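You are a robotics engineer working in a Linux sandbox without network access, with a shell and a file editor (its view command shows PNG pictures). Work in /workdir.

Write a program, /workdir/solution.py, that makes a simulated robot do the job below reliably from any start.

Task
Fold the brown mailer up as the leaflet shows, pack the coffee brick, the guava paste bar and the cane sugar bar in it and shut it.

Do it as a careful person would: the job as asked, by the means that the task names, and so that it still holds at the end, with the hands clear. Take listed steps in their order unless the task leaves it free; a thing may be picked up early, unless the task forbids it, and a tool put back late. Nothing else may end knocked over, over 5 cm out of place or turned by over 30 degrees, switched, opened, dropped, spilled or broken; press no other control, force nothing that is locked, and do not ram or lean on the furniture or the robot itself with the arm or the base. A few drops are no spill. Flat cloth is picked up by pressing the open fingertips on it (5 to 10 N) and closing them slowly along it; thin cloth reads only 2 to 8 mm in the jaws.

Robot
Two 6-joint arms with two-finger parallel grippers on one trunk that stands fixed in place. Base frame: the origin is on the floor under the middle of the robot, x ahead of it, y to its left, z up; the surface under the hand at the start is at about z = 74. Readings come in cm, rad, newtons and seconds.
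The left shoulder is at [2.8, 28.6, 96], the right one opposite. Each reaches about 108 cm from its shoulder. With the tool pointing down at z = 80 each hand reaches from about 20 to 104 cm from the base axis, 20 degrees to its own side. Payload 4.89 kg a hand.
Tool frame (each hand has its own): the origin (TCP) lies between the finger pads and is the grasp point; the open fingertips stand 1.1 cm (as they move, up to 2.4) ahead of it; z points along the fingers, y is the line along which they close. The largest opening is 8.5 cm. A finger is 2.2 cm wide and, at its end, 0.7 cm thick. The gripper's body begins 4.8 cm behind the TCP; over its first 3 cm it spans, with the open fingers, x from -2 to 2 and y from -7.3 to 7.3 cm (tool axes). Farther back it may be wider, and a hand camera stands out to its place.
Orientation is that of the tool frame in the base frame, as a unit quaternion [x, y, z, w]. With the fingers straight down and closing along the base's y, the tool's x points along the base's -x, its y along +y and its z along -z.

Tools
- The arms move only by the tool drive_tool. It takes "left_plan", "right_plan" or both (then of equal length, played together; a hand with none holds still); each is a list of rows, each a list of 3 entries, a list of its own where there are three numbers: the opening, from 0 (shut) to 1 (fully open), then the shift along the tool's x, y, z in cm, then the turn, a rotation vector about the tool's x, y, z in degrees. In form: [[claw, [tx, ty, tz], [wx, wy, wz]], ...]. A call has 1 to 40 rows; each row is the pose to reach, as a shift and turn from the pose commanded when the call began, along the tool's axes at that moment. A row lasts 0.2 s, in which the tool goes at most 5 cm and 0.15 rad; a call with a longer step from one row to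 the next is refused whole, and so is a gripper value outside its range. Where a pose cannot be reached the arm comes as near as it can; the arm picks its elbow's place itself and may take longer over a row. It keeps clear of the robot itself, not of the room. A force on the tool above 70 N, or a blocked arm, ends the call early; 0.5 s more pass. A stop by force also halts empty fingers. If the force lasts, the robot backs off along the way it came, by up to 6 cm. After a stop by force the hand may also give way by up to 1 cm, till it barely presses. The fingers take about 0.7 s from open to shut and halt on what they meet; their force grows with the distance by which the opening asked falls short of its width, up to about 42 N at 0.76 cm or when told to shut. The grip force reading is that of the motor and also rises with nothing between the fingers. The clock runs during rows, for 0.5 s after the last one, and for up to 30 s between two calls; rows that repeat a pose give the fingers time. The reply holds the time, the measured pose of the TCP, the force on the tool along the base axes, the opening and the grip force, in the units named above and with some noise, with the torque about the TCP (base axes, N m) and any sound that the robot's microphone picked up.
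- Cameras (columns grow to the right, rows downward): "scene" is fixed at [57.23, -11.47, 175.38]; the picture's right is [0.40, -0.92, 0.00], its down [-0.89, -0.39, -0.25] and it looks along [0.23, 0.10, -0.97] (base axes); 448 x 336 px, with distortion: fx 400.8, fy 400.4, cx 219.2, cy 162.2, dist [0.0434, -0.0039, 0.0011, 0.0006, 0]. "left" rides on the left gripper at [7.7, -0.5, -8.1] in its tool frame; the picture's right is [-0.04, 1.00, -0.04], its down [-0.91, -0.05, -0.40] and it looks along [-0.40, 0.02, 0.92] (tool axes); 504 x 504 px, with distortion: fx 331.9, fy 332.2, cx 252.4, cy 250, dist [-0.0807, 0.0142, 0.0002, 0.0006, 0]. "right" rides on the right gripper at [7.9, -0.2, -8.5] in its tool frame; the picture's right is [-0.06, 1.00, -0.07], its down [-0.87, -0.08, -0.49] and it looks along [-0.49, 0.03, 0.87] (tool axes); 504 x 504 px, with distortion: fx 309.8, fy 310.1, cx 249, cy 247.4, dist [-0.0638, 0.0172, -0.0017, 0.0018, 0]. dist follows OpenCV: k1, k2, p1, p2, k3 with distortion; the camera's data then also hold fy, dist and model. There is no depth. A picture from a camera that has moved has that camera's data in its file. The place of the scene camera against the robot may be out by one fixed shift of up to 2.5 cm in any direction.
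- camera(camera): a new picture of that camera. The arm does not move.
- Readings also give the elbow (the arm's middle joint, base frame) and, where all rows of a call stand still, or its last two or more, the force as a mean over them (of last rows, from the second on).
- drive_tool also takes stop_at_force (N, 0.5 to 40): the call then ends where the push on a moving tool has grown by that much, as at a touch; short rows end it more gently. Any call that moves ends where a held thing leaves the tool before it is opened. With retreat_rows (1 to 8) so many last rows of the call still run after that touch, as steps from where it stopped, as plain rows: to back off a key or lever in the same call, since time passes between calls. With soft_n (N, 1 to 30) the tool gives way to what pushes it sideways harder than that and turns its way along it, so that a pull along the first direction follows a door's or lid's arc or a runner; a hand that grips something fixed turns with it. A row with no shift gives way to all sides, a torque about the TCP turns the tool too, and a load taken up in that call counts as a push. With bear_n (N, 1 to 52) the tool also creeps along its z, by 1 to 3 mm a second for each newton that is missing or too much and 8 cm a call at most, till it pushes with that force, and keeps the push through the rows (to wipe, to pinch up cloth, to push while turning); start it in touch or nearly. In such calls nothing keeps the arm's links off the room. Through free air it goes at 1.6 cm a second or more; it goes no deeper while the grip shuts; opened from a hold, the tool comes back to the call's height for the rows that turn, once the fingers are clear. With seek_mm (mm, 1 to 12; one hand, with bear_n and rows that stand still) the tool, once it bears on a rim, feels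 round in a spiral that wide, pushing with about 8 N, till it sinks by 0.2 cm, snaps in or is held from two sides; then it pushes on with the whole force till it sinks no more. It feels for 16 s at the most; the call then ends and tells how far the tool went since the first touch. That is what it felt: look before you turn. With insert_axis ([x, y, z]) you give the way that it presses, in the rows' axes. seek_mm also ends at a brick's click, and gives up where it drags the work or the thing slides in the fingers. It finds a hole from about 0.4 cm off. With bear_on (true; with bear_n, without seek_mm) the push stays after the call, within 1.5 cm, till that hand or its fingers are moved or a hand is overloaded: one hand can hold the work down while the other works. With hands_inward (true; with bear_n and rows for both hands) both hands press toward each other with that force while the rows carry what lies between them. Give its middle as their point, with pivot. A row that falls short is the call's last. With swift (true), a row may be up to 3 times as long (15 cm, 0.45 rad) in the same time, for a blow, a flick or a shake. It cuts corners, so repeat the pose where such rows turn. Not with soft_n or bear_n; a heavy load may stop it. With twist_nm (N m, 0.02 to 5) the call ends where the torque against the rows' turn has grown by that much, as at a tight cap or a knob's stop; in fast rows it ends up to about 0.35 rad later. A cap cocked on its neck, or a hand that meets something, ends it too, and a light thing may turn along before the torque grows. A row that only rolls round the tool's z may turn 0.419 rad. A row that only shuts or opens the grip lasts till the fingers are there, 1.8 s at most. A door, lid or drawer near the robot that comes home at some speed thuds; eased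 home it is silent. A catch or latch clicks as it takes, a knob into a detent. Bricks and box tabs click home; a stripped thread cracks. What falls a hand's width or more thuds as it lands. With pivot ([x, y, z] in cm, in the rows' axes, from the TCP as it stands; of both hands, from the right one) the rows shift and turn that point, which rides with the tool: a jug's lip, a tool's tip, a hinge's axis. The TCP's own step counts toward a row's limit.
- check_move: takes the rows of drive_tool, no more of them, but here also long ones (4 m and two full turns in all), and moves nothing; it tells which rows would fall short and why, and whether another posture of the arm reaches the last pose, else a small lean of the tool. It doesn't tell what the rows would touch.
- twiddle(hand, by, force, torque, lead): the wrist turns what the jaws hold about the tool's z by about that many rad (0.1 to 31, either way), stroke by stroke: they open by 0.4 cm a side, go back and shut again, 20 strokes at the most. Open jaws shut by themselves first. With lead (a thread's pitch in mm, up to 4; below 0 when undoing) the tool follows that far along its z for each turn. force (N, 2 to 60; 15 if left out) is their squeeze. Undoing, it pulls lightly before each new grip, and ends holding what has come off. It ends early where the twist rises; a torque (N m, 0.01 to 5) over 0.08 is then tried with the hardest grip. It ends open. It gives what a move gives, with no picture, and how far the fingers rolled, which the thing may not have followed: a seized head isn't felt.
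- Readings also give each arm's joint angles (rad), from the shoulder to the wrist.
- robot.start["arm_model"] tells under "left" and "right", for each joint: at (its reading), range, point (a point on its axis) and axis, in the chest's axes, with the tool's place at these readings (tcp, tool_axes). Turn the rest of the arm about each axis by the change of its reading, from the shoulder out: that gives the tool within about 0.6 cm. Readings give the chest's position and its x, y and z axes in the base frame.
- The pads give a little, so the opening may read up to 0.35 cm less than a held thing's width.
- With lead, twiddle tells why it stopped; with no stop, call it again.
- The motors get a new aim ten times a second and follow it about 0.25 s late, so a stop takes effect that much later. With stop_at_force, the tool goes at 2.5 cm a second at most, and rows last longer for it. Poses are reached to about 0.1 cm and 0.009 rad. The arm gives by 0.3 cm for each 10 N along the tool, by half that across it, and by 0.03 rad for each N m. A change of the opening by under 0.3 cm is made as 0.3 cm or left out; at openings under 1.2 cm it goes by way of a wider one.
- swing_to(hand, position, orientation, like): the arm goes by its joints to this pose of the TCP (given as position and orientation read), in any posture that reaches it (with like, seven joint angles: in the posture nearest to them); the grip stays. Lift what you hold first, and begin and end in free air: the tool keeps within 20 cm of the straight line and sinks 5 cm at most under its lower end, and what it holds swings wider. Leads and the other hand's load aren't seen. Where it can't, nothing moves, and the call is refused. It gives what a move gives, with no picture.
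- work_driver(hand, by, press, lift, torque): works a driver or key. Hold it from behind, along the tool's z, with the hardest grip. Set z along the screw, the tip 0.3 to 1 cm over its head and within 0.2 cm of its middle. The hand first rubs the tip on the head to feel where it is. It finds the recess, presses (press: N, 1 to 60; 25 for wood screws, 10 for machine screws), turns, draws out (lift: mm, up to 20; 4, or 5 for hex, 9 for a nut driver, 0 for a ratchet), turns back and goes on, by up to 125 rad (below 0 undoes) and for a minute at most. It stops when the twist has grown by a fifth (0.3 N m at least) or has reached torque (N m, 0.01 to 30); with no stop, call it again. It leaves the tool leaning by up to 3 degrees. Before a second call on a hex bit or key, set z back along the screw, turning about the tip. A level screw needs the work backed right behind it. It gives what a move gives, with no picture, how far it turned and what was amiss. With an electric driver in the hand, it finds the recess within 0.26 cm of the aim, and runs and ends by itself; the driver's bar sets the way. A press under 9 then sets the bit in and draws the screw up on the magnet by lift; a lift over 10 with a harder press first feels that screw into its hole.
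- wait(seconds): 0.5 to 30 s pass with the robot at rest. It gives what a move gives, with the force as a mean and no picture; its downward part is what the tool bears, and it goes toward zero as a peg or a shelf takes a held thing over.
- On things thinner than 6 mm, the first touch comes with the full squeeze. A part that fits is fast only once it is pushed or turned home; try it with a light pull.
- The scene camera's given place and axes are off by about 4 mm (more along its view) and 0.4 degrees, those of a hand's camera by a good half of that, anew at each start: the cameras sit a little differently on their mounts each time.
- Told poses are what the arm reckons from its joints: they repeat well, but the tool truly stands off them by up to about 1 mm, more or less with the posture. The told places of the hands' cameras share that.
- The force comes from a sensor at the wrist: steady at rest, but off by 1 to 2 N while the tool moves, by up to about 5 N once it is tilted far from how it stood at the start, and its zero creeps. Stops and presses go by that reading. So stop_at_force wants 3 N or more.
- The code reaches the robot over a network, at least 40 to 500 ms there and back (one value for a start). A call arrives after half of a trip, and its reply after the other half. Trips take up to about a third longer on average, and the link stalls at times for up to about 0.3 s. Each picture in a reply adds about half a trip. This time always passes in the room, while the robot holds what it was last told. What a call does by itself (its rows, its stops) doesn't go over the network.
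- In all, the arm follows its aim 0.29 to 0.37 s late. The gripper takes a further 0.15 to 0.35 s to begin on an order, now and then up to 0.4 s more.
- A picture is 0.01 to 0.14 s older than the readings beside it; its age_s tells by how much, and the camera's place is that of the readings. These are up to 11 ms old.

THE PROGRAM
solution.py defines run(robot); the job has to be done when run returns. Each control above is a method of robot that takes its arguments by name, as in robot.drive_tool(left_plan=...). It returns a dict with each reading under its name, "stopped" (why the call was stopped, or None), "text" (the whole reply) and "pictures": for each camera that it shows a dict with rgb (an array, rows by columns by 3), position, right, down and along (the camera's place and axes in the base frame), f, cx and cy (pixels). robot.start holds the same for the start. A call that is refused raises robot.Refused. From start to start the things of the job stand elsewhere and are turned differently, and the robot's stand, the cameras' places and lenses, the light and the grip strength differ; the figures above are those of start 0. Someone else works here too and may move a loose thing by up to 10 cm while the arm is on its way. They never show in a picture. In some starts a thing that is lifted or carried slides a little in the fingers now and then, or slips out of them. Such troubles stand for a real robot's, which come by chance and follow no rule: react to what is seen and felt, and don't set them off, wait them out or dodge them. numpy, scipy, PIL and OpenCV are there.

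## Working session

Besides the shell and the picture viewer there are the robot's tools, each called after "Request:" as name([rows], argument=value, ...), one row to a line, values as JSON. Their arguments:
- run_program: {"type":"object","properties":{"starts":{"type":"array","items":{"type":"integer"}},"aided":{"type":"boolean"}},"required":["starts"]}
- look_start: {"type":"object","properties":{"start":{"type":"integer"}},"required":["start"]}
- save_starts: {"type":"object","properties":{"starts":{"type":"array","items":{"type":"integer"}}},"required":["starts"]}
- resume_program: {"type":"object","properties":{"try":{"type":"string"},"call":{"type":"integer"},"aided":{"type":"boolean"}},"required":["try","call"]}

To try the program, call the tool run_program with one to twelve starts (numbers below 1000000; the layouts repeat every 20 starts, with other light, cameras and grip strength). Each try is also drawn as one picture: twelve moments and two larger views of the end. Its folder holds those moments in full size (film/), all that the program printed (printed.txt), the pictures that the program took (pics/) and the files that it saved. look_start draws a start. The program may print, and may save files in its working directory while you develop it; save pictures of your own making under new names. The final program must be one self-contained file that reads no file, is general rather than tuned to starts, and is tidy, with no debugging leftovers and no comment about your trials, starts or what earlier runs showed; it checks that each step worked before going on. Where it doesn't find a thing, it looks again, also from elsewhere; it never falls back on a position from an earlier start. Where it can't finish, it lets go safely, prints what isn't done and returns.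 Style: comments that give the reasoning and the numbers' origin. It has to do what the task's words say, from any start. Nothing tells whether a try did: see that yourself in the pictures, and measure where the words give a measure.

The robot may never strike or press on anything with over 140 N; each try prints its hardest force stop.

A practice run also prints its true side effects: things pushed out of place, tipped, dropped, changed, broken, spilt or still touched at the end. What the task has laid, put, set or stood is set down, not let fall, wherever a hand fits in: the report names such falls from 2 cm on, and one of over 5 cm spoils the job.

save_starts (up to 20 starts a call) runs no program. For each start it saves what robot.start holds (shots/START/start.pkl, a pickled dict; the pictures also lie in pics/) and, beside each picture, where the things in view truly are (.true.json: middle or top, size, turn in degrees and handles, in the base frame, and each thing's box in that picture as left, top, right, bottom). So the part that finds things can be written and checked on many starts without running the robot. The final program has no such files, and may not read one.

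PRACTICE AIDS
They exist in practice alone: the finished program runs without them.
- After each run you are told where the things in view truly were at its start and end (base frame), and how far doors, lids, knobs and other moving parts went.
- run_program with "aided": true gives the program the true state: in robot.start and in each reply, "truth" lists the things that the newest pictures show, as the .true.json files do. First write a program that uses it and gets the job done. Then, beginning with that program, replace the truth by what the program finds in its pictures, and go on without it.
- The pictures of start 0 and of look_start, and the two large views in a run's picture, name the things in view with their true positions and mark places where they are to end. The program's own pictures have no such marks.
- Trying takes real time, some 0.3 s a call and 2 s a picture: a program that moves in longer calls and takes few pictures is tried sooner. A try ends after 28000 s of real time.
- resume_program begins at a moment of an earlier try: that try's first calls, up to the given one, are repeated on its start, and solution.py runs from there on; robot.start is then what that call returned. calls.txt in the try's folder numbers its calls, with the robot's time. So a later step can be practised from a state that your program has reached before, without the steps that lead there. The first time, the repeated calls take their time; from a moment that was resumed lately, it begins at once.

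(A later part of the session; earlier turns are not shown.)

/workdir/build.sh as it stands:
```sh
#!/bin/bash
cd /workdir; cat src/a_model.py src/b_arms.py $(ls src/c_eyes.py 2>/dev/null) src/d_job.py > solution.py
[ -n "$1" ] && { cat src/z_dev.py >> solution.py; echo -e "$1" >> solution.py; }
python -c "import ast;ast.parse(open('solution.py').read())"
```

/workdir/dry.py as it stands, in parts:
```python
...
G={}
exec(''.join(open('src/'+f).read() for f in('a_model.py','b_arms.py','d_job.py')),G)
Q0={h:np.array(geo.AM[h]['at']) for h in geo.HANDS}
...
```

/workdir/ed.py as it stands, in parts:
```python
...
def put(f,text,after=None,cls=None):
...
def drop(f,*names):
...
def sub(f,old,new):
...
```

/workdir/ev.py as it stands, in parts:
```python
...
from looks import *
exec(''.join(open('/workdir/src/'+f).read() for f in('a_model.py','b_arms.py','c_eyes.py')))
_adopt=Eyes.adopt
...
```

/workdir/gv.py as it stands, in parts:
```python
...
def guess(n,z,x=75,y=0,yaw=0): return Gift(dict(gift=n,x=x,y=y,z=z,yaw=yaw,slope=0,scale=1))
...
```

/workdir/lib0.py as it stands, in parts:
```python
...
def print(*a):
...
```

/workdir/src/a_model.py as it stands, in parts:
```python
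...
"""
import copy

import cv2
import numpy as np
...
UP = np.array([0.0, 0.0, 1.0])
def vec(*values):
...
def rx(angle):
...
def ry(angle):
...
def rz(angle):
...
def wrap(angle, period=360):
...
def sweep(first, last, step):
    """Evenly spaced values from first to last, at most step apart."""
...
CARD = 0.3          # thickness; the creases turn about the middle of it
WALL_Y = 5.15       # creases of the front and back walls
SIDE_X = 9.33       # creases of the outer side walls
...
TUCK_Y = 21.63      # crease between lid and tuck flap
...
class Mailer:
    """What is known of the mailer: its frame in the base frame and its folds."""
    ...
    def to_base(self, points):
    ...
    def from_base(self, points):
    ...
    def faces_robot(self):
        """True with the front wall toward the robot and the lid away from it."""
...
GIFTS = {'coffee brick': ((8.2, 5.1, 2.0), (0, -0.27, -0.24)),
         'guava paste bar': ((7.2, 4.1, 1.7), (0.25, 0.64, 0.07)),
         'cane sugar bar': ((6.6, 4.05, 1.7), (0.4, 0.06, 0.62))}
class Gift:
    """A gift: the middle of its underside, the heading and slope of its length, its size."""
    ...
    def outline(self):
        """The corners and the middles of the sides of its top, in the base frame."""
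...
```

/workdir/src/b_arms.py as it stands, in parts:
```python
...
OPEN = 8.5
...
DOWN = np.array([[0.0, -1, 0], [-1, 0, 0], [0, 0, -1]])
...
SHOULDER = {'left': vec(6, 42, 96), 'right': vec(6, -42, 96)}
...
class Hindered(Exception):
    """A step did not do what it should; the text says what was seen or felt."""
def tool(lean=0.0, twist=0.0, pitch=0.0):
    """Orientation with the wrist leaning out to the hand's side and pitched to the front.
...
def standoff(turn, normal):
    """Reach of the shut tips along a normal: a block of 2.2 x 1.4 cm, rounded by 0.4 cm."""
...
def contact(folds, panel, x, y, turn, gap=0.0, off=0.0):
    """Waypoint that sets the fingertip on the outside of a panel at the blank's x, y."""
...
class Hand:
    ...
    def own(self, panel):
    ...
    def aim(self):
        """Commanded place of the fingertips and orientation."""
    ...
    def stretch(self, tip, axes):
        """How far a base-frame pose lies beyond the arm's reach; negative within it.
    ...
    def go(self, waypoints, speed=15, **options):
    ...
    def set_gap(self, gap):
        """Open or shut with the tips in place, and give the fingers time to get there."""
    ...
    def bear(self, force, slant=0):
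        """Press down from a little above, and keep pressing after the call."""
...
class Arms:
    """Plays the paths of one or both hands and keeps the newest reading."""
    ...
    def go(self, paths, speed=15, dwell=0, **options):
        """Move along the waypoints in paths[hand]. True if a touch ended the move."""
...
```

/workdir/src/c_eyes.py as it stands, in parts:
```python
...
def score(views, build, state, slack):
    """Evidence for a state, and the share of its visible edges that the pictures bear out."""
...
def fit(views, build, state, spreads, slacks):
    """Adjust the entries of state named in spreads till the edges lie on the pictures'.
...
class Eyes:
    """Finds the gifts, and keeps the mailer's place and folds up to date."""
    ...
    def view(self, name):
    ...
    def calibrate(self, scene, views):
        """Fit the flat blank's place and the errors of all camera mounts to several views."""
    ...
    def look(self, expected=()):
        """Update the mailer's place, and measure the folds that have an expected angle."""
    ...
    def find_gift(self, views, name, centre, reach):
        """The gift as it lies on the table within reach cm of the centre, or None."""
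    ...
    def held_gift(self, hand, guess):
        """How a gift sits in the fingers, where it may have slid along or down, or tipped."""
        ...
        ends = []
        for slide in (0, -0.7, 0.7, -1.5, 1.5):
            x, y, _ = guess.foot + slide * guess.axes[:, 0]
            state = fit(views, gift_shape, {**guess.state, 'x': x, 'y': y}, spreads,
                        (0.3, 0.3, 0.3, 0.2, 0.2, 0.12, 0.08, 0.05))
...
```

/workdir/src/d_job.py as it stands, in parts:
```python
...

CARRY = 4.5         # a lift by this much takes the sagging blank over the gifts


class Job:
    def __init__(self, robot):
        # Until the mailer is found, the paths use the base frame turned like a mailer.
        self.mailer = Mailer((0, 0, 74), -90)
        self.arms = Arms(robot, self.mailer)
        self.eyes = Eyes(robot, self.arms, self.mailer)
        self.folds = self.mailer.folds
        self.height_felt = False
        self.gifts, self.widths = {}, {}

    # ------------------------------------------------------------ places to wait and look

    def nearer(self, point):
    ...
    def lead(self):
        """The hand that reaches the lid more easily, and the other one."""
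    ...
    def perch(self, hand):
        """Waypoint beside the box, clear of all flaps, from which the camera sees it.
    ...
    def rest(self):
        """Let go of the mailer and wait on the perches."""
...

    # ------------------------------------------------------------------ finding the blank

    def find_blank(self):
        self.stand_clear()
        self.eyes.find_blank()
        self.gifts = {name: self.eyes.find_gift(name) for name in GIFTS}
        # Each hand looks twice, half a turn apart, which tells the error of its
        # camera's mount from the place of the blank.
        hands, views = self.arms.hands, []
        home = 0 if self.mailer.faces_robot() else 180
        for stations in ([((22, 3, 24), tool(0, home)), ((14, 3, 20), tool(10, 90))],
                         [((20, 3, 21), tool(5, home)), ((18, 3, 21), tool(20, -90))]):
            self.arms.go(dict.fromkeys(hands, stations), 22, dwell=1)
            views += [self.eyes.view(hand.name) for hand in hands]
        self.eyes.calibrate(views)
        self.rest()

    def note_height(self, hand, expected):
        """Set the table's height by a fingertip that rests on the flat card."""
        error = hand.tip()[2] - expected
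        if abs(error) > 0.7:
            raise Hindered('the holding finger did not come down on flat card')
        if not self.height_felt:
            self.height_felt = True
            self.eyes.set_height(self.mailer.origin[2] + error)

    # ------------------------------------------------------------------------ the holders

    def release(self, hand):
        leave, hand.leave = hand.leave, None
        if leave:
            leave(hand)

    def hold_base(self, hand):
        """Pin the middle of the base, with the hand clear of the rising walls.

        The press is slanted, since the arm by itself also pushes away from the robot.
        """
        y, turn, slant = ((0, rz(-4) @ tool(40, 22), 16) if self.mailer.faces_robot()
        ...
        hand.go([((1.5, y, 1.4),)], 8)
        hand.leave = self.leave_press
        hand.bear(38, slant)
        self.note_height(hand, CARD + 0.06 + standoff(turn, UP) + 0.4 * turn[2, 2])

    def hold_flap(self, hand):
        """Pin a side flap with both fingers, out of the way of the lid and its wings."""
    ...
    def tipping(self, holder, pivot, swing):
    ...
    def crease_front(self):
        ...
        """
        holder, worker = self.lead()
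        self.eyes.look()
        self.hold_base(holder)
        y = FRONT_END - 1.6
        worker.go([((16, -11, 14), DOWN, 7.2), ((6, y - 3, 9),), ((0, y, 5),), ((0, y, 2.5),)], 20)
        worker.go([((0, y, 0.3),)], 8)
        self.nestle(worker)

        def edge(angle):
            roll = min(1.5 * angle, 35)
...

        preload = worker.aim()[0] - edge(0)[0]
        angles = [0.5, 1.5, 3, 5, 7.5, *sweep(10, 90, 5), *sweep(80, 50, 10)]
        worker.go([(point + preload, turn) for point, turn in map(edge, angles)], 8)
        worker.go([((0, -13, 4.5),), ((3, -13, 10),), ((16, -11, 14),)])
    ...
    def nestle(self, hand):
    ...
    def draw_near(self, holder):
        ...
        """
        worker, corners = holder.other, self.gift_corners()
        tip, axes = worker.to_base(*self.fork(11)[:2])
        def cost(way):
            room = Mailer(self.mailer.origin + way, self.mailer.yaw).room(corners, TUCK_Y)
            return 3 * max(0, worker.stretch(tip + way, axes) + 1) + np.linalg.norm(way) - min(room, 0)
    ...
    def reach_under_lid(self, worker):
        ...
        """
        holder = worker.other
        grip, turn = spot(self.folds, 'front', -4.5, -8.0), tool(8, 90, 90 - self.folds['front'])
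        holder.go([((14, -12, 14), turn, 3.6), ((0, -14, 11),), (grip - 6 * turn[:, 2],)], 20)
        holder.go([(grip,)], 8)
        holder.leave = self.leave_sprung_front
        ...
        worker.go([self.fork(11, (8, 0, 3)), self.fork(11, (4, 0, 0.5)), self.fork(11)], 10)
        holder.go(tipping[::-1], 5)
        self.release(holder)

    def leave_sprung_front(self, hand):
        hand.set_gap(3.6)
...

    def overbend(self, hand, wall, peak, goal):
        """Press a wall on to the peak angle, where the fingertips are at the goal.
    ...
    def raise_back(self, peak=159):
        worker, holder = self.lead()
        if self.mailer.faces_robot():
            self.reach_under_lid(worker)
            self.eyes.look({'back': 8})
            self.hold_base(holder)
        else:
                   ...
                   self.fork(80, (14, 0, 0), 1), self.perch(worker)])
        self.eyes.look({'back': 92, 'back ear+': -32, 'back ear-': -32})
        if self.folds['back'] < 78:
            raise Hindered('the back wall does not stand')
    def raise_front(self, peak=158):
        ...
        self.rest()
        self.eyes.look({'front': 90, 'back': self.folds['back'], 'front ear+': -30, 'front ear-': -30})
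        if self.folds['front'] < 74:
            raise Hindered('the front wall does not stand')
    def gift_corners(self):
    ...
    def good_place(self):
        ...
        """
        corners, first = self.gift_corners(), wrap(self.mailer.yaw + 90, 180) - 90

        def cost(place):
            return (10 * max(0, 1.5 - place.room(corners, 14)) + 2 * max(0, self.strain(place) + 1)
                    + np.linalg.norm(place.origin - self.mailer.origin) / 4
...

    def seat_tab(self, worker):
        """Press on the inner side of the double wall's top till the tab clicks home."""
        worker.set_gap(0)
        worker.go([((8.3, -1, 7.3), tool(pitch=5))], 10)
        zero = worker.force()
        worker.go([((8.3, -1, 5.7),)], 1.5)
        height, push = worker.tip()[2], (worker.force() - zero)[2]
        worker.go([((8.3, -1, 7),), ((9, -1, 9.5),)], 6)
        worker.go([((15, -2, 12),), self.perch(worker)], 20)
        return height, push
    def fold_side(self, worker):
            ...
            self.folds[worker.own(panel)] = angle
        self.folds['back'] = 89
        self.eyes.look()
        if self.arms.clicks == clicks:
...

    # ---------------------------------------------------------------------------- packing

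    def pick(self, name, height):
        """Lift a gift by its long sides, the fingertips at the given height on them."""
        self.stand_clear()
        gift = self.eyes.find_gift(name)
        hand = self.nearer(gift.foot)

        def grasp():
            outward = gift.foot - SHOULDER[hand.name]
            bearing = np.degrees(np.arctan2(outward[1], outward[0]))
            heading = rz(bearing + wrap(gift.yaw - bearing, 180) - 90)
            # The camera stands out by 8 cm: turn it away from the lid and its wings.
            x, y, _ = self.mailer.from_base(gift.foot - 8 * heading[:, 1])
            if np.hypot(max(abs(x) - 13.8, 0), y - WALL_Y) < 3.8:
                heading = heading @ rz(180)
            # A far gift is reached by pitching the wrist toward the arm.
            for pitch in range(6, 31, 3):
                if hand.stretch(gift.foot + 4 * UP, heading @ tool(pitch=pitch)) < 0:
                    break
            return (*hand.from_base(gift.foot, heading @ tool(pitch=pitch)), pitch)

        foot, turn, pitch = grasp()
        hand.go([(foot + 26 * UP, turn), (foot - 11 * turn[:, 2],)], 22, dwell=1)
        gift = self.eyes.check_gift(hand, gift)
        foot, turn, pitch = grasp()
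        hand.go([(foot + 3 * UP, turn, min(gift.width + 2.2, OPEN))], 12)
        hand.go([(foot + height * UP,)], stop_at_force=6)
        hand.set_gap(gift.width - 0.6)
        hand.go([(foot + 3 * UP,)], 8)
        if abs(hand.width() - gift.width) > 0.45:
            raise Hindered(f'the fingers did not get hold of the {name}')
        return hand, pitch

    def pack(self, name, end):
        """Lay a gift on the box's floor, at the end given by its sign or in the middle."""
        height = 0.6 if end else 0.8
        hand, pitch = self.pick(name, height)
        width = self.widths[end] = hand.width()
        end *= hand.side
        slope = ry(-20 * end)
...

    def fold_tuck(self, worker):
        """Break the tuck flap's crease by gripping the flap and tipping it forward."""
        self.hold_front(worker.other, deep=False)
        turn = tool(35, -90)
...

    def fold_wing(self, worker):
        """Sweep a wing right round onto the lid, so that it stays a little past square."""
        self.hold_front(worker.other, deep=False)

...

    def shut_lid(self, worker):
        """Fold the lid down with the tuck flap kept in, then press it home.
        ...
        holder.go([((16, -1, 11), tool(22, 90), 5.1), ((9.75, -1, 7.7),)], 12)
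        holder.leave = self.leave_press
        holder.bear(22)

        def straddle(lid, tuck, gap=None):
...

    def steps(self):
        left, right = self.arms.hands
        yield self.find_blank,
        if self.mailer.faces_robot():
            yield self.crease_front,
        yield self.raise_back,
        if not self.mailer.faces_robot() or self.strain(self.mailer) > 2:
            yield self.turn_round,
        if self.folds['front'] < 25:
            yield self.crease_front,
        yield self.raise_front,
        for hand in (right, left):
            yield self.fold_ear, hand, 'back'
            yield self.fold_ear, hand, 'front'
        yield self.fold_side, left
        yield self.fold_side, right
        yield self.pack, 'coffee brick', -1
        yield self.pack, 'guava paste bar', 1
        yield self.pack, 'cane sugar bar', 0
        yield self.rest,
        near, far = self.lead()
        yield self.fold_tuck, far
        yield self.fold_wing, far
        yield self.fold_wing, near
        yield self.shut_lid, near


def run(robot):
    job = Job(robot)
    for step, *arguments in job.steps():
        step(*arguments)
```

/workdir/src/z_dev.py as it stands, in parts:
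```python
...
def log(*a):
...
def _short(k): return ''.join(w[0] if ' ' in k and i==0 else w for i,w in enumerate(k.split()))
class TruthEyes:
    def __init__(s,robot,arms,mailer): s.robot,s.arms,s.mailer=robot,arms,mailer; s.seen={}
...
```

View /workdir/v/a.png

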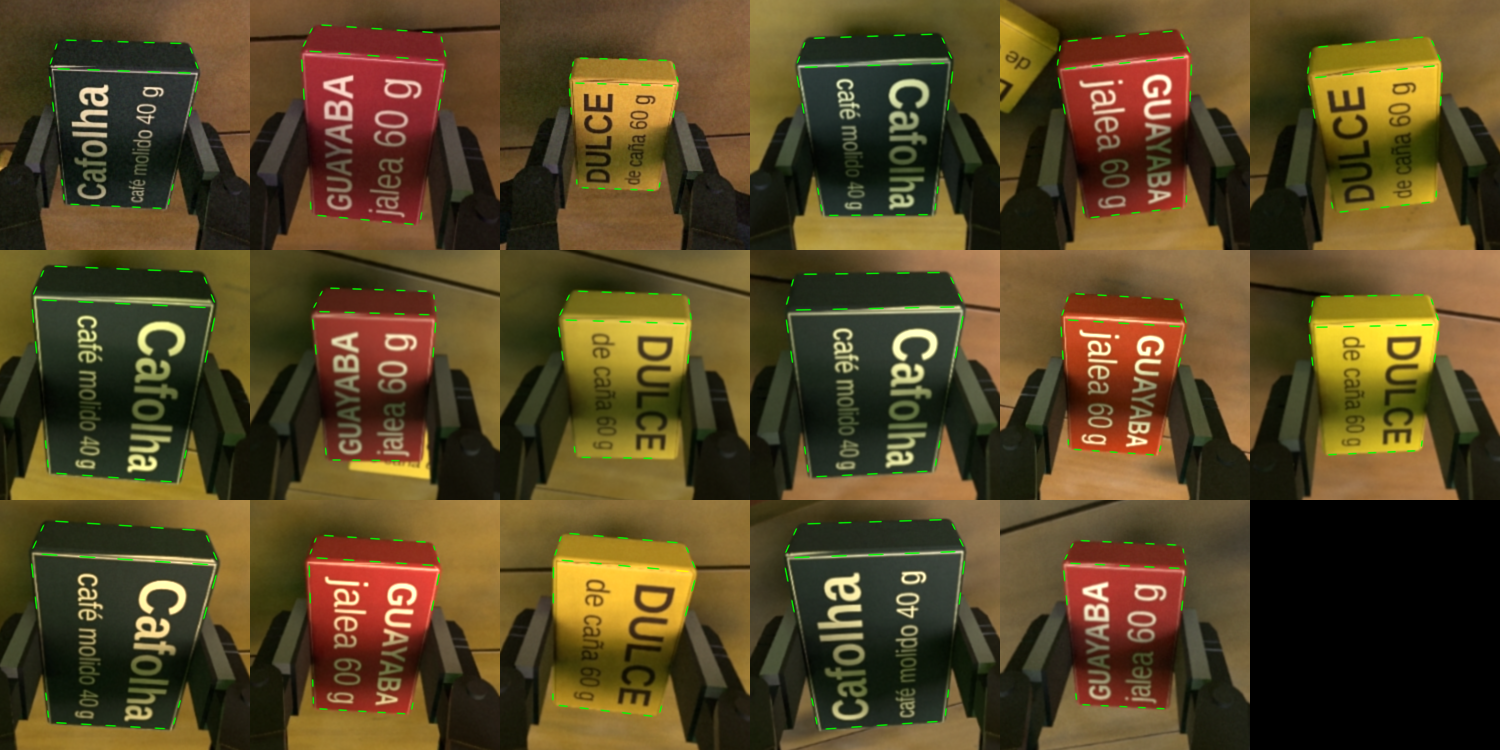

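```bash
cd /workdir && python - <<'E'
from ed import *
f='d_job.py'
sub(f,'''CARRY = 4.5         # a lift by this much takes the sagging blank over the gifts
''','''CARRY = 4.5     # a lift by this much takes the sagging blank over the gifts
ALOFT = 26      # fingertips this high pass over the upright lid
TRIES = 4       # for each step
''')
put(f,'''
    def __init__(self, robot):
        # Until the mailer is found, its frame lies in the middle of the arms' reach, at
        # the table's stated height.
        self.mailer = Mailer((68, 0, 74), -90)
        self.arms = Arms(robot, self.mailer)
        self.eyes = Eyes(robot, self.arms, self.mailer)
        self.folds = self.mailer.folds
        self.gifts, self.widths = {}, {}
''',cls='Job')
put(f,'''
    def stand_clear(self, x=38, y=42):
        """Hold the hands high at x and y or -y; by default, out of the scene camera's way."""
        paths = {}
        for hand in self.arms.hands:
            self.release(hand)
            tip = hand.aim()[0]
            place = vec(x, y * np.sign(SHOULDER[hand.name][1]), self.mailer.origin[2] + ALOFT)
            paths[hand] = [((*tip[:2], max(tip[2], ALOFT)),),
                           (*hand.from_base(place, rz(-90) @ DOWN), OPEN)]
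        self.arms.go(paths, 22)

    def lookouts(self):
        """Views of the whole table: from the scene camera, then twice from the hands."""
        self.stand_clear()
        yield [self.eyes.view('scene')]
        for x, y in ((52, 26), (72, 36)):
            self.stand_clear(x, y)
            yield [self.eyes.view(hand.name) for hand in self.arms.hands]

    def back_out(self):
        """After trouble: draw the working hand back along its fingers, then let go."""
        for hand in sorted(self.arms.hands, key=lambda hand: bool(hand.leave)):
            with contextlib.suppress(Hindered):
                tip, turn = hand.aim()
                if not hand.leave and tip[2] < ALOFT - 1:
                    if hand.width() > hand.gap + CARD / 2:
                        hand.set_gap(min(hand.width() + 2.5, OPEN))
                    hand.go([(tip - 8 * turn[:, 2],)], 8)
                self.release(hand)
        with contextlib.suppress(Hindered):
            self.stand_clear()
''',after='rest')
drop(f,'find_blank','note_height')
s=open('src/'+f).read()
s=s.replace('''finding the blank

''','''finding the blank

    def find_mailer(self):
        if not any(map(self.eyes.find_mailer, self.lookouts())):
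            raise Hindered('the mailer was not found')

    def note_gifts(self, views):
        """Note where the gifts lie, so that the mailer is not moved onto them."""
        for name in GIFTS:
            gift = self.eyes.find_gift(views, name, self.mailer.origin, 45)
            if gift:
                self.gifts[name] = gift

    def room(self, mailer, back):
        return min((mailer.room(gift.outline(), back) for gift in self.gifts.values()), default=np.inf)

    def survey(self):
        """Find the blank. Each hand then looks twice, half a turn apart, which tells
        the error of its camera's mount from the place of the blank."""
        self.find_mailer()
        hands, scene, views = self.arms.hands, self.eyes.view('scene'), []
        home = 0 if self.mailer.faces_robot() else 180
        for stations in ([((22, 3, 24), tool(0, home)), ((14, 3, 20), tool(10, 90))],
                         [((20, 3, 21), tool(5, home)), ((18, 3, 21), tool(20, -90))]):
            self.arms.go(dict.fromkeys(hands, stations), 22, dwell=1)
            views += [self.eyes.view(hand.name) for hand in hands]
        self.eyes.calibrate(scene, views)
        self.note_gifts([scene, *views[2:]])
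        self.rest()

    def take_stock(self):
        """After trouble the mailer may stand elsewhere, and its walls may have moved."""
        if self.eyes.card:
            self.find_mailer()
            self.rest()
            self.eyes.look({name: self.folds[name] for name in ('front', 'back', 'lid')})

''')
open('src/'+f,'w').write(s)
sub('a_model.py','import copy\n','import contextlib\nimport copy\n')
sub(f,'''        hand.leave = self.leave_press
        hand.bear(38, slant)
        self.note_height(hand, CARD + 0.06 + standoff(turn, UP) + 0.4 * turn[2, 2])
''','''        self.press(hand, 0.9, 38, slant)
        self.eyes.look()
        if np.hypot(*hand.tip()[:2] - (1.5, y)) > 2:
            raise Hindered('the blank moved before it was held')
''')
sub(f,'''        hand.leave = self.leave_press
        hand.bear(25)   # open fingers curl in from about 22 N each
        self.note_height(hand, 0.45)
''','''        self.press(hand, 0.5, 25)   # open fingers curl in from about 22 N each
''')
sub(f,'''        holder.leave = self.leave_press
        holder.bear(22)
''','''        self.press(holder, 6.9, 22)
''')
put(f,'''
    def press(self, hand, height, force, slant=0):
        """Hold the mailer down with fingertips that should come to rest at that height."""
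        hand.leave = self.leave_press
        hand.bear(force, slant)
        if abs(hand.tip()[2] - height) > 0.7:
            raise Hindered('the holding fingers did not come down on the card')
''',after='release')
drop(f,'gift_corners')
sub(f,"worker, corners = holder.other, self.gift_corners()","worker = holder.other")
sub(f,"Mailer(self.mailer.origin + way, self.mailer.yaw).room(corners, TUCK_Y)","self.room(Mailer(self.mailer.origin + way, self.mailer.yaw), TUCK_Y)")
sub(f,"corners, first = self.gift_corners(), wrap(self.mailer.yaw + 90, 180) - 90","first = wrap(self.mailer.yaw + 90, 180) - 90")
sub(f,"place.room(corners, 14)","self.room(place, 14)")
sub(f,'''        self.stand_clear()
        self.eyes.look({'back': self.folds['back']})
        self.gifts = {name: self.eyes.find_gift(name) for name in GIFTS}
''','''        if self.mailer.faces_robot() and self.strain(self.mailer) < 2:
            return
        self.rest()
        self.eyes.look({'back': self.folds['back']})
        self.note_gifts(next(self.lookouts()))
''')
sub(f,'''        holder, worker = self.lead()
        self.eyes.look()
        self.hold_base(holder)
''','''        if self.folds['front'] > 35 or not self.mailer.faces_robot():
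            return
        holder, worker = self.lead()
        self.hold_base(holder)
''')
sub(f,"            self.eyes.look({'back': 8})\n","            self.folds['back'] = 8\n")
sub(f,'''        self.eyes.look({'back': 92, 'back ear+': -32, 'back ear-': -32})
''','''        self.folds.update({'back ear+': -38, 'back ear-': -38})
        self.eyes.look({'back': 95})
''')
sub(f,'''        self.eyes.look({'front': 90, 'back': self.folds['back'], 'front ear+': -30, 'front ear-': -30})
''','''        self.folds.update({'front ear+': -35, 'front ear-': -35})
        self.eyes.look({'front': 92, 'back': self.folds['back']})
''')
put(f,'''
    def seat_tab(self, worker):
        """Press on the inner side of the double wall's top, with about 15 N, to seat the tab."""
        worker.set_gap(0)
        worker.go([((8.4, -1, 7.3), tool(pitch=5))], 10)
        worker.go([((8.4, -1, 5.65),)], 1.5)
        worker.go([((8.4, -1, 7),), ((9, -1, 9.5),)], 6)
        worker.go([((15, -2, 12),), self.perch(worker)], 20)
''')
drop(f,'pick','pack')
s=open('src/'+f).read()
s=s.replace('''- packing

''','''- packing

    def approach(self, hand, gift):
        """Heading and pitch of a hand that is to grip a gift's long sides."""
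        outward = gift.foot - SHOULDER[hand.name]
        bearing = np.degrees(np.arctan2(outward[1], outward[0]))
        heading = bearing + wrap(gift.yaw - bearing, 180) - 90
        # The camera stands out by 8 cm: turn it away from the lid and its wings.
        x, y, _ = self.mailer.from_base(gift.foot - 8 * rz(heading)[:, 1])
        if np.hypot(max(abs(x) - 13.8, 0), y - WALL_Y) < 3.8:
            heading += 180
        # A far gift is reached by pitching the wrist toward the arm.
        for pitch in range(6, 31, 3):
            if hand.stretch(gift.foot + 4 * UP, rz(heading) @ tool(pitch=pitch)) < 0:
                break
        return heading, pitch

    def close_in(self, hand, gift):
        """Bring the open fingers right over a gift, looking twice on the way down.

        If someone has moved it meanwhile, the hand begins again from above. Gives the
        gift as last seen, or None, and the hand's pitch.
        """
        def over(height):
            return (*hand.from_base(gift.foot + height * UP, rz(heading) @ tool(pitch=pitch)),
                    OPEN if height > 5 else gift.width + 1.5)

        for _ in range(TRIES):
            heading, pitch = self.approach(hand, gift)
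            path = [((*hand.aim()[0][:2], ALOFT),), over(ALOFT)]
            for height, speed, leeway in ((11, 22, 3), (3, 12, 1)):
                hand.go(path + [over(height)], speed, dwell=1)
                seen = self.eyes.find_gift([self.eyes.view(hand.name)], gift.name, gift.foot, 14)
                if not seen:
                    return None, pitch
                turned = wrap(seen.yaw - gift.yaw, 180)
                moved = max(np.linalg.norm(seen.foot - gift.foot), abs(turned) / 10)
                gift, heading, path = seen, heading + turned, []
                if moved > leeway:
                    break
            else:
                hand.go([over(2.6)], 8)
                return gift, pitch
        return None, pitch

    def pack(self, name, end):
        """Find a gift and lay it in the box, at the end given by its sign or in the middle."""
        for views in self.lookouts():
            gift = self.eyes.find_gift(views, name, self.mailer.origin, 60)
            if not gift:
                continue
            x, y, _ = self.mailer.from_base(gift.foot)
            if abs(x) < SIDE_X and abs(y) < WALL_Y:
                if end in self.widths:      # it slipped out over the box, and is in
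                    return
                continue
            hand = self.nearer(gift.foot)
            gift, pitch = self.close_in(hand, gift)
            if gift:
                self.carry_in(hand, gift, pitch, end)
                return
        raise Hindered(f'the {name} was not found')

    def carry_in(self, hand, gift, pitch, end):
        """Take the gift under the hand, carry it low to the box and set it down in there.

        At the ends it goes in aslant, since the knuckles need room above the side wall.
        The middle one ends with the fingertips on its neighbours, 1 cm over the floor.
        """
        height = 0.6 if end else 0.8
        (x, y, _), turn = hand.aim()
        way = [((x, y, 4), turn), ((max(x, 25), min(y, 22), 4), turn), ((25, -1, 4), tool(pitch=pitch)),
               ((19, -2, 9.5), tool(pitch=pitch))]

        def held():
            return abs(hand.width() - gift.width - 0.1) < 0.45

        def carry(path, speed=15, **options):
            touched = hand.go(path, speed, **options)
            if not held():
                raise Hindered(f'the {gift.name} is not between the fingers')
            return touched

        def put_back(_):
            if held():
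                hand.go([((*hand.aim()[0][:2], 9.5),), *way[::-1]])
                hand.go([((x, y, height),)], stop_at_force=5)
                hand.set_gap(gift.width + 1.5)

        if hand.go([((x, y, height),)], stop_at_force=6) and hand.tip()[2] > height + 0.3:
            raise Hindered(f'a finger came down on something beside the {gift.name}')
        hand.leave = put_back
        hand.set_gap(gift.width - 0.5)
        carry(way[:1], 8)
        carry(way[1:3], 18)
        width = self.widths[end] = hand.width()

        # Allow for how it sits now, in case it has slid in the fingers.
        tip = hand.tip()
        place = dict(zip('xyz', hand.to_base(tip - height * UP, turn)[0]), yaw=self.mailer.yaw + 90)
        seen = self.eyes.held_gift(hand, Gift({**gift.state, **place}))
        tipped = np.clip(seen.state['slope'], -10 - pitch, 30 - pitch) * (abs(seen.state['slope']) > 5)
        grip = rx(tipped) @ (tip - hand.from_base(seen.foot, turn)[0]) * (0, 1, 1)
        self.eyes.look()

        end *= hand.side
        slant = ry(-20 * end)
        if end:
            goal = vec(end * (7.0 - width), 0.35, 0.4) + slant @ (grip + (end * width / 2, 0, 0))
        else:
            middle = hand.side * (self.widths[-1] - self.widths[1]) / 2
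            goal = vec(middle, 0.35 + grip[1], 2.2)
        carry([way[3], ((end * 2, grip[1], 9.5), slant @ tool(pitch=pitch + tipped))], 14)
        if carry([(goal + slant @ UP * 2,), (goal,)], stop_at_force=5) and hand.tip()[2] > 5:
            raise Hindered(f'the {gift.name} caught on the rim')
        hand.leave = None
        hand.set_gap(width + 0.5)
        hand.go([((end * 2, -0.5, 9),), ((20, -3, 12), DOWN)])

''')
s=s[:s.index('    def steps(self)')]+'''    def steps(self):
        """What the leaflet shows, in its order: (what it does, method, arguments)."""
        left, right = self.arms.hands
        return [('finding the mailer', self.survey),
                ('front and back walls', self.crease_front),
                ('front and back walls', self.raise_back),
                ('front and back walls', self.turn_round),
                ('front and back walls', self.crease_front),
                ('front and back walls', self.raise_front),
                *(('ears', self.fold_ear, hand, wall) for hand in (right, left) for wall in ('back', 'front')),
                *(('side walls', self.fold_side, hand) for hand in (left, right)),
                *((f'packing the {name}', self.pack, name, end) for name, end in zip(GIFTS, (-1, 1, 0))),
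                ('tuck flap', self.fold_tuck),
                ('wings', self.fold_wing, 1),
                ('wings', self.fold_wing, 0),
                ('shutting the lid', self.shut_lid)]

    def attempt(self, step, *arguments):
        """Do a step; after trouble, let go, look afresh and try again. True if it worked."""
        for number in range(TRIES):
            try:
                if number:
                    self.take_stock()
                step(*arguments)
                return True
            except Hindered as trouble:
                print(f'Trouble: {trouble}.')
                self.back_out()
        return False


def run(robot):
    job = Job(robot)
    steps = job.steps()
    for number, (_, *step) in enumerate(steps):
        if not job.attempt(*step):
            print('Not done: ' + ', '.join(dict.fromkeys(what for what, *_ in steps[number:])) + '.')
            return
    print('The mailer is folded, packed and shut.')
'''
open('src/'+f,'w').write(s)
sub(f,'''    def fold_tuck(self, worker):
        """Break the tuck flap's crease by gripping the flap and tipping it forward."""
''','''    def fold_tuck(self):
        """Break the tuck flap's crease by gripping the flap and tipping it forward."""
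        worker = self.lead()[1]
        self.rest()
''')
sub(f,'''    def fold_wing(self, worker):
        """Sweep a wing right round onto the lid, so that it stays a little past square."""
''','''    def fold_wing(self):
        """Sweep a wing right round onto the lid, so that it stays a little past square."""
        worker = min(self.arms.hands, key=lambda hand: (self.folds[hand.own('wing')] > 85, bool(hand.leave)))
''')
sub(f,"""                ('wings', self.fold_wing, 1),
                ('wings', self.fold_wing, 0),""","""                ('first wing', self.fold_wing),
                ('second wing', self.fold_wing),""")
sub(f,"def shut_lid(self, worker):","def shut_lid(self):")
sub(f,'''        holder = worker.other
        self.release(holder)
        self.eyes.look()
''','''        worker, holder = self.lead()
        self.rest()
        self.eyes.look()
''')
sub('c_eyes.py','''        for slide in (0, -0.7, 0.7, -1.5, 1.5):
            x, y, _ = guess.foot + slide * guess.axes[:, 0]
            state = fit(views, gift_shape, {**guess.state, 'x': x, 'y': y}, spreads,''','''        for slide, slope in itertools.product((0, -0.7, 0.7, -1.5, 1.5), (0, -12, 12)):
            x, y, _ = guess.foot + slide * guess.axes[:, 0]
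            state = fit(views, gift_shape, {**guess.state, 'x': x, 'y': y, 'slope': slope}, spreads,''')
sub('a_model.py','import copy\n','import copy\nimport itertools\n')
E
grep -h "hold_base:1[01]\|shut_lid:12\|shut_lid:13" runs/041*/log.txt | cut -c1-100 | head -30; cat dry.py
```

```text
  16 hold_base:11 r 1.49 -1.97 1.04 F1 0 39 g0.00
  74 hold_base:11 l 1.59 -0.28 0.60 F1 8 38 g0.00
  364 shut_lid:12 r 9.78 -0.90 6.47 F0 -4 22 g5.32
  19 hold_base:11 r 1.47 -0.23 0.62 F-4 4 39 g0.00
  53 hold_base:11 l 1.57 -0.10 0.84 F0 8 37 g0.00 back=5 lid=3
  350 shut_lid:12 l 9.67 -1.02 6.71 F1 -3 23 g5.24
  19 hold_base:11 l 1.51 -0.17 0.65 F0 5 38 g0.00
  50 hold_base:11 r 1.55 -0.19 0.78 F-3 6 38 g0.00 back=5 lid=3 M 0.1 -0.1 y-1 t0
  348 shut_lid:12 r 9.75 -0.93 6.70 F1 -2 21 g5.28
  16 hold_base:11 r 1.51 -1.89 1.07 F-6 1 39 g0.00
  74 hold_base:11 r 1.62 -0.20 0.60 F-3 5 38 g0.00
  364 shut_lid:12 l 9.69 -1.09 6.51 F-1 -2 21 g5.28
  19 hold_base:11 r 1.49 -0.20 0.66 F1 9 38 g0.00
  50 hold_base:11 l 1.50 -0.10 0.84 F-3 1 38 g0.00 back=6 lid=4
  346 shut_lid:12 l 9.74 -1.03 6.75 F-2 -5 22 g5.24
  19 hold_base:11 r 1.50 -0.11 0.74 F-1 11 36 g0.00
  52 hold_base:11 l 1.54 -0.09 0.76 F-5 7 40 g0.00 back=6 lid=4
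"""offline kinematic dry run: python dry.py [layouts] ; env V=1 for card clearance"""
import os; os.environ['OMP_NUM_THREADS']=os.environ['OPENBLAS_NUM_THREADS']='1'
import sys,os,pickle,numpy as np,cv2
from scipy.spatial.transform import Rotation
from tab import truth
import geo
G={}
exec(''.join(open('src/'+f).read() for f in('a_model.py','b_arms.py','d_job.py')),G)
Q0={h:np.array(geo.AM[h]['at']) for h in geo.HANDS}
def segd(a,b,c,d):
    t=np.linspace(0,1,7)[:,None]; P=a+(b-a)*t; v=d-c; u=np.clip((P-c)@v/(v@v+1e-9),0,1)[:,None]
    return np.linalg.norm(P-c-u*v,axis=1).min()
def caps(h,q,gap):
    p,R,ax,pt=geo.fk(h,q); z=R[:,2]; w=p-24.2*z; u=lambda v:v/np.linalg.norm(v)
    y=R[:,1]*(gap/2+1.2)
    return {'fore':(pt[3],pt[4],4.5),'w1':(pt[4]-2*u(pt[5]-pt[4]),pt[5],4.2),'w2':(pt[5]-2*u(w-pt[5]),w,4.2),'w3':(w-2*z,p-10*z,4.0),
      'cam':(p+R@[7.9,0,-9.5],p+R@[4,0,-12],2.2),'link':(p-4*z-y,p-4*z+y,1.6)}
def span(h,p,R):
    sg=1 if h=='left' else -1; w=p-24.2*R[:,2]-[6,42*sg,96]; a=np.arctan2(w[1],w[0])+sg*np.arcsin(13.4/np.hypot(*w[:2]))
    n=np.array([-np.sin(a),np.cos(a),0]); d=np.cross(R[:,2],n); d/=np.linalg.norm(d); v=w-10*d
    return np.linalg.norm(v-n*(v@n))
class Fake:
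    class Refused(Exception): pass
    def __init__(s,i,z):
        s.start=pickle.load(open(f'shots/{i}/start.pkl','rb')); s.r=dict(s.start); s.z=z; s.t=0; s.calls=0
        s.q={h:np.array(s.r[h+'_joint angles']) for h in geo.HANDS}; s.g={h:8.5 for h in geo.HANDS}; s.stat={}; s.held=.3; s.gone=set()
    def note(s,k,v,x=''):
        if v<s.stat.get(k,(1e9,))[0]: s.stat[k]=(v,x,sys._getframe().f_back.f_locals.get('line'))
    def wait(s,seconds): return s.r
    def drive_tool(s,**kw):
        P={h:kw[h+'_plan'] for h in geo.HANDS if h+'_plan' in kw}; s.calls+=1
        f=sys._getframe()
        while f.f_locals.get('self').__class__.__name__!='Job': f=f.f_back
        line='%s:%d'%(f.f_code.co_name,f.f_lineno-f.f_code.co_firstlineno)
        B={h:(np.array(s.r[h+'_position']),Rotation.from_quat(s.r[h+'_orientation']).as_matrix()) for h in P}; n=len(next(iter(P.values()))); s.t+=n*.2+.9
        for k in range(n):
            for h in P:
                c,t,w=P[h][k]; p=B[h][0]+B[h][1]@t; R=B[h][1]@Rotation.from_rotvec(w,degrees=True).as_matrix()
                s.note('step',5-np.linalg.norm(p-s.r[h+'_position']))
                s.r[h+'_position']=p; s.r[h+'_orientation']=Rotation.from_matrix(R).as_quat(); s.g[h]=c*8.5; s.r[h+'_finger_gap']=max(c*8.5,.9 if 'roll' in line else s.held)
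                d=span(h,p,R); s.note('far',81.7-d,h[0])
                if d>81.3: continue
                q,e,pt=geo.ik(h,p,R,s.q[h]); s.note('dq',25-np.degrees(abs(q-s.q[h]).max()),h); s.q[h]=q if e<8 else s.q[h]
                lo,hi=np.array(geo.AM[h]['range']).T; m=np.degrees(np.minimum(q-lo,hi-q)); m[2]=99
                s.note('reach',-e,h); s.note('joint',m.min(),h[0]+str(m.argmin())); s.note('table',min(pt[4,2],pt[5,2])-s.z-6,h)
                if p[2]-s.z<9 and not line.startswith(('pick','pack')):
                    W=None
                    for gn,g in s.job.gifts.items():
                        if gn in s.gone or np.linalg.norm(g.foot-p)>20: continue
                        if W is None: W=np.vstack([v for n,v in geo.samples(round(c,1)).items() if n[:2]!='wr'])@R.T+p; W=W[W[:,2]<s.z+3.5]
                        if len(W): L=(W-g.foot)@geo.rz(g.yaw); s.note('gift',np.max([abs(L[:,0])-g.size[0]/2,abs(L[:,1])-g.size[1]/2,L[:,2]-g.size[2]],0).min(),gn[:4])
                if os.environ.get('V'):
                    M=s.job.mailer; F={k.replace('front ','f').replace('back ','b').replace('+','R').replace('-','L'):v for k,v in M.folds.items()}
                    Rm=geo.rz(-M.yaw)@R; x=geo.clear((M.from_base(p)+Rm[:,2]*geo.ahead(c),Rm,c),F,0.4)
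                    if x and (line,h) not in s.seen: s.seen.add((line,h)); print('      ',line,h[0],'%d/%d'%(k+1,n),x[:70])
            C=[caps(h,s.q[h],s.g[h]) for h in geo.HANDS]
            if np.linalg.norm(C[0]['w3'][0]-C[1]['w3'][0])<45:
                for a,A in C[0].items():
                    for b,Bq in C[1].items(): s.note('arms',segd(A[0],A[1],Bq[0],Bq[1])-A[2]-Bq[2],a+'/'+b)
        s.r['text']=''; s.r['stopped']=None; return dict(s.r)
class Gift: pass
class Eyes:
    def __init__(s,robot,arms,mailer): s.m=mailer; s.robot=robot; s.arms=arms
    def find_blank(s): t=T['brown mailer']; s.m.origin=np.array(t['centre'])-[0,0,.15]; s.m.yaw=t['yaw']
    def view(s,n): pass
    def calibrate(s,v): pass
    def look(s,e={}): s.m.folds.update(e); s.arms.clicks+=1
    def find_gift(s,n): t=T[n]; return G['Gift'](n,(*t['centre'][:2],s.m.origin[2]),t['yaw'],t['size'])
    def check_gift(s,h,g): s.robot.held=g.width; s.robot.gone.add(g.name); return g
E=[0,'']; _e=G['Hand'].eased
def eased(s,t,R):
    Q=_e(s,t,R); a=np.degrees(np.arccos(min(1,Q[:,2]@R[:,2])))
    if a>E[0]:
        f=sys._getframe()
        while f.f_locals.get('self').__class__.__name__!='Job': f=f.f_back
        E[:]=a,'%s %s:%d'%(s.name,f.f_code.co_name,f.f_lineno-f.f_code.co_firstlineno)
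    return Q
G['Hand'].eased=eased
G['Eyes']=Eyes; J=G['Job']; J.note_height=lambda *a:None; J.nestle=lambda s,h:h.shift([0,.7,-.3])
exec(open('dry_extra.py').read()) if os.path.exists('dry_extra.py') else 0
for i in [int(a) for a in sys.argv[1:]] or range(20):
    T=truth(i)
    for j in(i+20,i+40):
        if os.path.exists(f'shots/{j}'): T={**truth(j),**T}
    r=Fake(i,T['brown mailer']['centre'][2]); job=r.job=J(r); print('==',i,T['brown mailer']['centre'][:2],T['brown mailer']['yaw'])
    for st,*a in job.steps():
        if isinstance(st,str): st,*a=a
        r.stat={}; r.held=.3; r.seen=set(); st(*a)
        lim=dict(far=.5,reach=-.1,joint=7,table=2,arms=2,dq=-10,step=0.05,gift=.3)
        bad=['%s %.1f %s %s'%(k,*v) for k,v in r.stat.items() if v[0]<lim[k]]
        if st.__name__=='turn_round': bad.append(str((job.mailer.origin.round(),job.mailer.yaw)))
        if E[0]>4: bad.append('ease %.0f %s'%tuple(E))
        E[0]=0
        if bad or os.environ.get('V'): print('  ',st.__name__,*[getattr(x,'name',x) for x in a],'|',' | '.join(bad))
    print('   t %.0f calls %d'%(r.t,r.calls))
```

```bash
cd /workdir && python - <<'E'
from ed import *
f='d_job.py'
sub(f,"self.press(holder, 6.9, 22)","self.press(holder, 6.5, 22)")
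sub(f,"self.press(hand, 0.9, 38, slant)","self.press(hand, 0.8, 38, slant)")
sub(f,'''        self.nestle(worker)

''','''        flat = self.folds['front'] < 8
        if flat:
            self.nestle(worker)

''')
sub(f,'''        preload = worker.aim()[0] - edge(0)[0]
        angles = [0.5, 1.5, 3, 5, 7.5, *sweep(10, 90, 5), *sweep(80, 50, 10)]
''','''        # An edge that is already off the table simply rides on the fingers.
        preload = worker.aim()[0] - edge(0)[0] if flat else vec(0, 0.4, -0.6)
        angles = [0.5, 1.5, 3, 5, 7.5] * flat + [*sweep(10, 90, 5), *sweep(80, 50, 10)]
''')
put(f,'''
    def crease_back(self, worker):
        """Raise the flat lid with the base pinned, as the fresh crease breaks only so.

        The lid is left resting on the finger, for the holder to get out of its way.
        """
        if self.mailer.faces_robot():
            self.reach_under_lid(worker)
            self.hold_base(worker.other)
        else:
            self.reach_under_overhang(worker)
        first = 11 if self.mailer.faces_robot() else 0
        worker.go([self.fork(angle) for angle in (*sweep(first, 85, 5), *sweep(78, 42, 7))])
        self.release(worker.other)
        self.eyes.look({'back': 40})
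        if self.folds['back'] < 30:
            raise Hindered('the lid did not come up')

    def raise_back(self, peak=159):
        worker, holder = self.lead()
        if self.folds['back'] < 12:
            self.crease_back(worker)
            self.hold_flap(holder)
            first = 45
        else:
            self.hold_flap(holder)
            first = max(self.folds['back'] - 10, 9)
            worker.go([self.fork(first, aside) for aside in ((12, 0, 8), (6, 0, 1), (0, 0, 0))])

        def on_wall(angle):
            return contact({'back': angle}, 'back', 0, 10.7, turn)

        # The long lever raises the wall; then the finger slides down onto the wall
        # itself, since the lid's crease would break before the ears gave way.
        turn = tool(0, 90, -15)
        slide = [contact({'back': 125, 'lid': 3}, 'lid', 4, 21, turn),
                 contact({'back': 128, 'lid': 3}, 'lid', 0, 12, turn), on_wall(134)]
        worker.go([self.fork(angle, shut=np.interp(angle, (95, 125), (0, 1)))
                   for angle in (*sweep(first, 95, 5), *sweep(98, 125, 3))])
        self.folds.update({'back': 95, 'back ear+': -38, 'back ear-': -38})
        worker.go(slide, 10)
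        self.overbend(worker, 'back', peak, on_wall(peak)[0])
        worker.go([on_wall(150), on_wall(142), *slide[::-1],
                   *(self.fork(angle, shut=1) for angle in sweep(125, 80, 7)),
                   self.fork(80, (14, 0, 0), 1), self.perch(worker)])
        self.eyes.look({'back': 95})
        if self.folds['back'] < 78:
            raise Hindered('the back wall does not stand')
''',after='overbend')
sub(f,'''        holder.go(tipping[::-1], 5)
        self.release(holder)
''','''        holder.go(tipping[::-1], 5)
        self.release(holder)
        self.folds['back'] = 8
''')
s=open('src/z_dev.py').read()
s=s[:s.index('class TruthEyes')]+'''RealEyes=Eyes
class Eyes(RealEyes):
    seen={}
    def adopt(s,views,state,slack,least,folds=()):
        b=_state(s.mailer); ok=RealEyes.adopt(s,views,state,slack,least,folds); kind=sys._getframe(1).f_code.co_name
        t=s.robot.record({'find_mailer':'blank'}.get(kind,kind),b,expected=dict(folds)); m=Mailer((state['x'],state['y'],state['z']),state['yaw']); o=''
        mv=np.r_[m.from_base(b['origin'])[:2],wrap(b['yaw']-m.yaw)/4]
        if 'origin' in t: o='err %.2f %.2f %.2f y%.1f'%(*-m.from_base(t['origin']),wrap(m.yaw-t['yaw']))+(' tilt %g'%t['tilt'] if t['tilt'] else '')
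        show={k:v for k,v in t['folds'].items() if k not in folds and abs(v-s.seen.get(k,0))>2.5}; s.seen.update(show)
        log(' L',s.robot.n,_where(),'s%.2f'%score(views,mailer_shape,state,slack)[1],'' if ok else 'LOST',o,'moved %.1f %.1f %.0f'%tuple(-mv*(1,1,4)) if abs(mv).max()>.3 else '',*['%s %.0f/%.0f'%(_short(k),state[k],t['folds'].get(k,np.nan)) for k in folds],*['%s=%.0f'%(_short(k),v) for k,v in show.items()])
        return ok
    def tell(s,g,name,kind):
        t=s.robot.T.get(name); s.robot.record(kind,_state(s.mailer),name=name)
        log(' G',s.robot.n,_where(),name[:6],*([s.mailer.from_base(t['centre']).round(1),'tilt',t['tilt']] if t else []),'NONE' if not g else 'err %.2f %.2f %.2f y%.0f w%.2f sl%.0f'%(*(g.foot+g.axes[:,2]*g.size[2]/2-t['centre'])@rz(g.yaw),wrap(g.yaw-t['yaw'],180),g.width-t['size'][1],g.state['slope']) if t else g.foot); return g
    def find_gift(s,views,name,centre,reach): return s.tell(RealEyes.find_gift(s,views,name,centre,reach),name,'check' if reach<20 else 'gift')
    def held_gift(s,h,g): return s.tell(RealEyes.held_gift(s,h,g),g.name,'held')
def print(*a): log('PRINT',*a); builtins.print(str(a[0])[:110])
RealJob,real_run=Job,run
def Job(spy):
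    job=spy.job=RealJob(spy); go,attempt=job.arms.go,job.attempt
    def fine(*a,**k):
        globals()['MOST_ROWS']=FINE.get(_where().split(':')[0],40); return go(*a,**k)
    def att(step,*a):
        log('STEP',spy.n,step.__name__,*[getattr(x,'name',x) for x in a],'t=%.0f'%job.arms.reading['t']); return attempt(step,*a)
    job.arms.go,job.attempt=fine,att; return job
def run(robot): real_run(Spy(robot))
'''
open('src/z_dev.py','w').write(s)
s=open('dry.py').read()
i=s.index('class Eyes'); j=s.index("E=[0,'']")
s=s[:i]+'''class Eyes:
    def __init__(s,robot,arms,mailer): s.m=mailer; s.robot=robot; s.arms=arms; s.card={}
    def find_mailer(s,v):
        if not s.card: t=T['brown mailer']; s.m.origin=np.array(t['centre'])-[0,0,.15]; s.m.yaw=t['yaw']
        return True
    def view(s,n): pass
    def calibrate(s,*v): s.card={1:1}
    def look(s,e={}): s.m.folds.update(e); s.arms.clicks+=1
    def find_gift(s,v,n,c,reach):
        if n not in T: return None
        t=T[n]; g=G['Gift'](dict(gift=n,x=t['centre'][0],y=t['centre'][1],z=s.m.origin[2],yaw=t['yaw'],slope=0,scale=t['size'][1]/G['GIFTS'][n][0][1]))
        if reach<20: s.robot.held=g.width; s.robot.gone.add(n)
        return g
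    def held_gift(s,h,g): return g
'''+s[j:]
s=s.replace("J.note_height=lambda *a:None;","J.press=lambda s,h,*a:setattr(h,'leave',s.leave_press);").replace("('pick','pack')","('close_in','carry','pack')")
open('dry.py','w').write(s)
E
cat dryall.sh; time ./dryall.sh 2>&1 | cut -c1-170 | grep -v "^   t " | tail -70
```

```text
#!/bin/bash
cd /workdir; python dry.py 0 1 2 3 4 5 6 7 8 9 > /tmp/a.txt 2>&1 & python dry.py 10 11 12 13 14 15 16 17 18 19 > /tmp/b.txt 2>&1; wait; cat /tmp/a.txt /tmp/b.txt | grep -v "^   t " | cut -c1-170
== 0 [72.2, 4.4] 93.0
   turn_round | (array([72.,  4., 74.]), -95)
   pack coffee brick -1 | ease 9 right close_in:14
== 1 [70.7, -12.6] 66.0
   turn_round | (array([ 71., -13.,  74.]), -90)
== 2 [59.9, -13.2] -90.0
   turn_round | (array([ 60., -13.,  75.]), -90.0)
== 3 [76.0, 3.3] -107.0
   turn_round | (array([76.,  3., 73.]), -107.0)
== 4 [54.1, -19.0] -92.0
   turn_round | (array([ 54., -19.,  74.]), -92.0)
== 5 [63.3, 1.0] -110.0
   turn_round | (array([63.,  1., 75.]), -110.0)
== 6 [61.7, -0.2] -78.0
   turn_round | (array([62., -0., 73.]), -78.0)
   fold_ear left back | gift 0.3 coff fold_ear:19
== 7 [69.3, -12.7] 112.0
   turn_round | (array([ 69., -13.,  74.]), -90)
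== 8 [57.6, -8.5] -108.0
   turn_round | (array([58., -8., 75.]), -108.0)
== 9 [81.4, 0.7] 93.0
   turn_round | (array([81.,  1., 74.]), -90) | ease 12 left turn_round:26
   shut_lid | ease 12 left shut_lid:23
== 10 [67.2, -2.5] -106.0
   turn_round | (array([67., -2., 74.]), -106.0)
== 11 [61.2, 0.7] -112.0
   turn_round | (array([61.,  1., 73.]), -112.0)
== 12 [63.9, -5.4] -62.0
   turn_round | (array([64., -5., 74.]), -62.0)
== 13 [69.3, -15.3] -135.0
   survey | ease 15 left survey:8
   turn_round | (array([ 69., -15.,  75.]), -90) | ease 7 left leave_press:3
== 14 [68.0, 2.1] -95.0
   turn_round | (array([68.,  2., 73.]), -95.0)
== 15 [67.2, 14.1] -109.0
   raise_back | gift 0.1 coff reach_under_lid:15
   turn_round | (array([67., 14., 73.]), -109.0)
   pack coffee brick -1 | ease 9 right close_in:14
== 16 [70.1, 9.6] -73.0
   turn_round | (array([70., 10., 73.]), -73.0)
== 17 [58.0, -13.9] -82.0
   raise_back | joint 4.0 r3 leave_sprung_front:3
   turn_round | (array([ 58., -14.,  74.]), -82.0)
   raise_front | joint 6.3 r3 raise_front:15
== 18 [63.3, 7.0] -72.0
   turn_round | (array([63.,  7., 75.]), -72.0)
== 19 [75.8, 18.9] -96.0
   turn_round | (array([69., 16., 75.]), -96.0)
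   pack coffee brick -1 | ease 8 right close_in:14
   pack cane sugar bar 0 | ease 8 right close_in:14
real	0m31.757s
user	1m2.326s
sys	0m0.166s
```

```bash
cd /workdir && ./build.sh "TRIES=3" && cp -r src old/src_042
```

```text
(no output)
```

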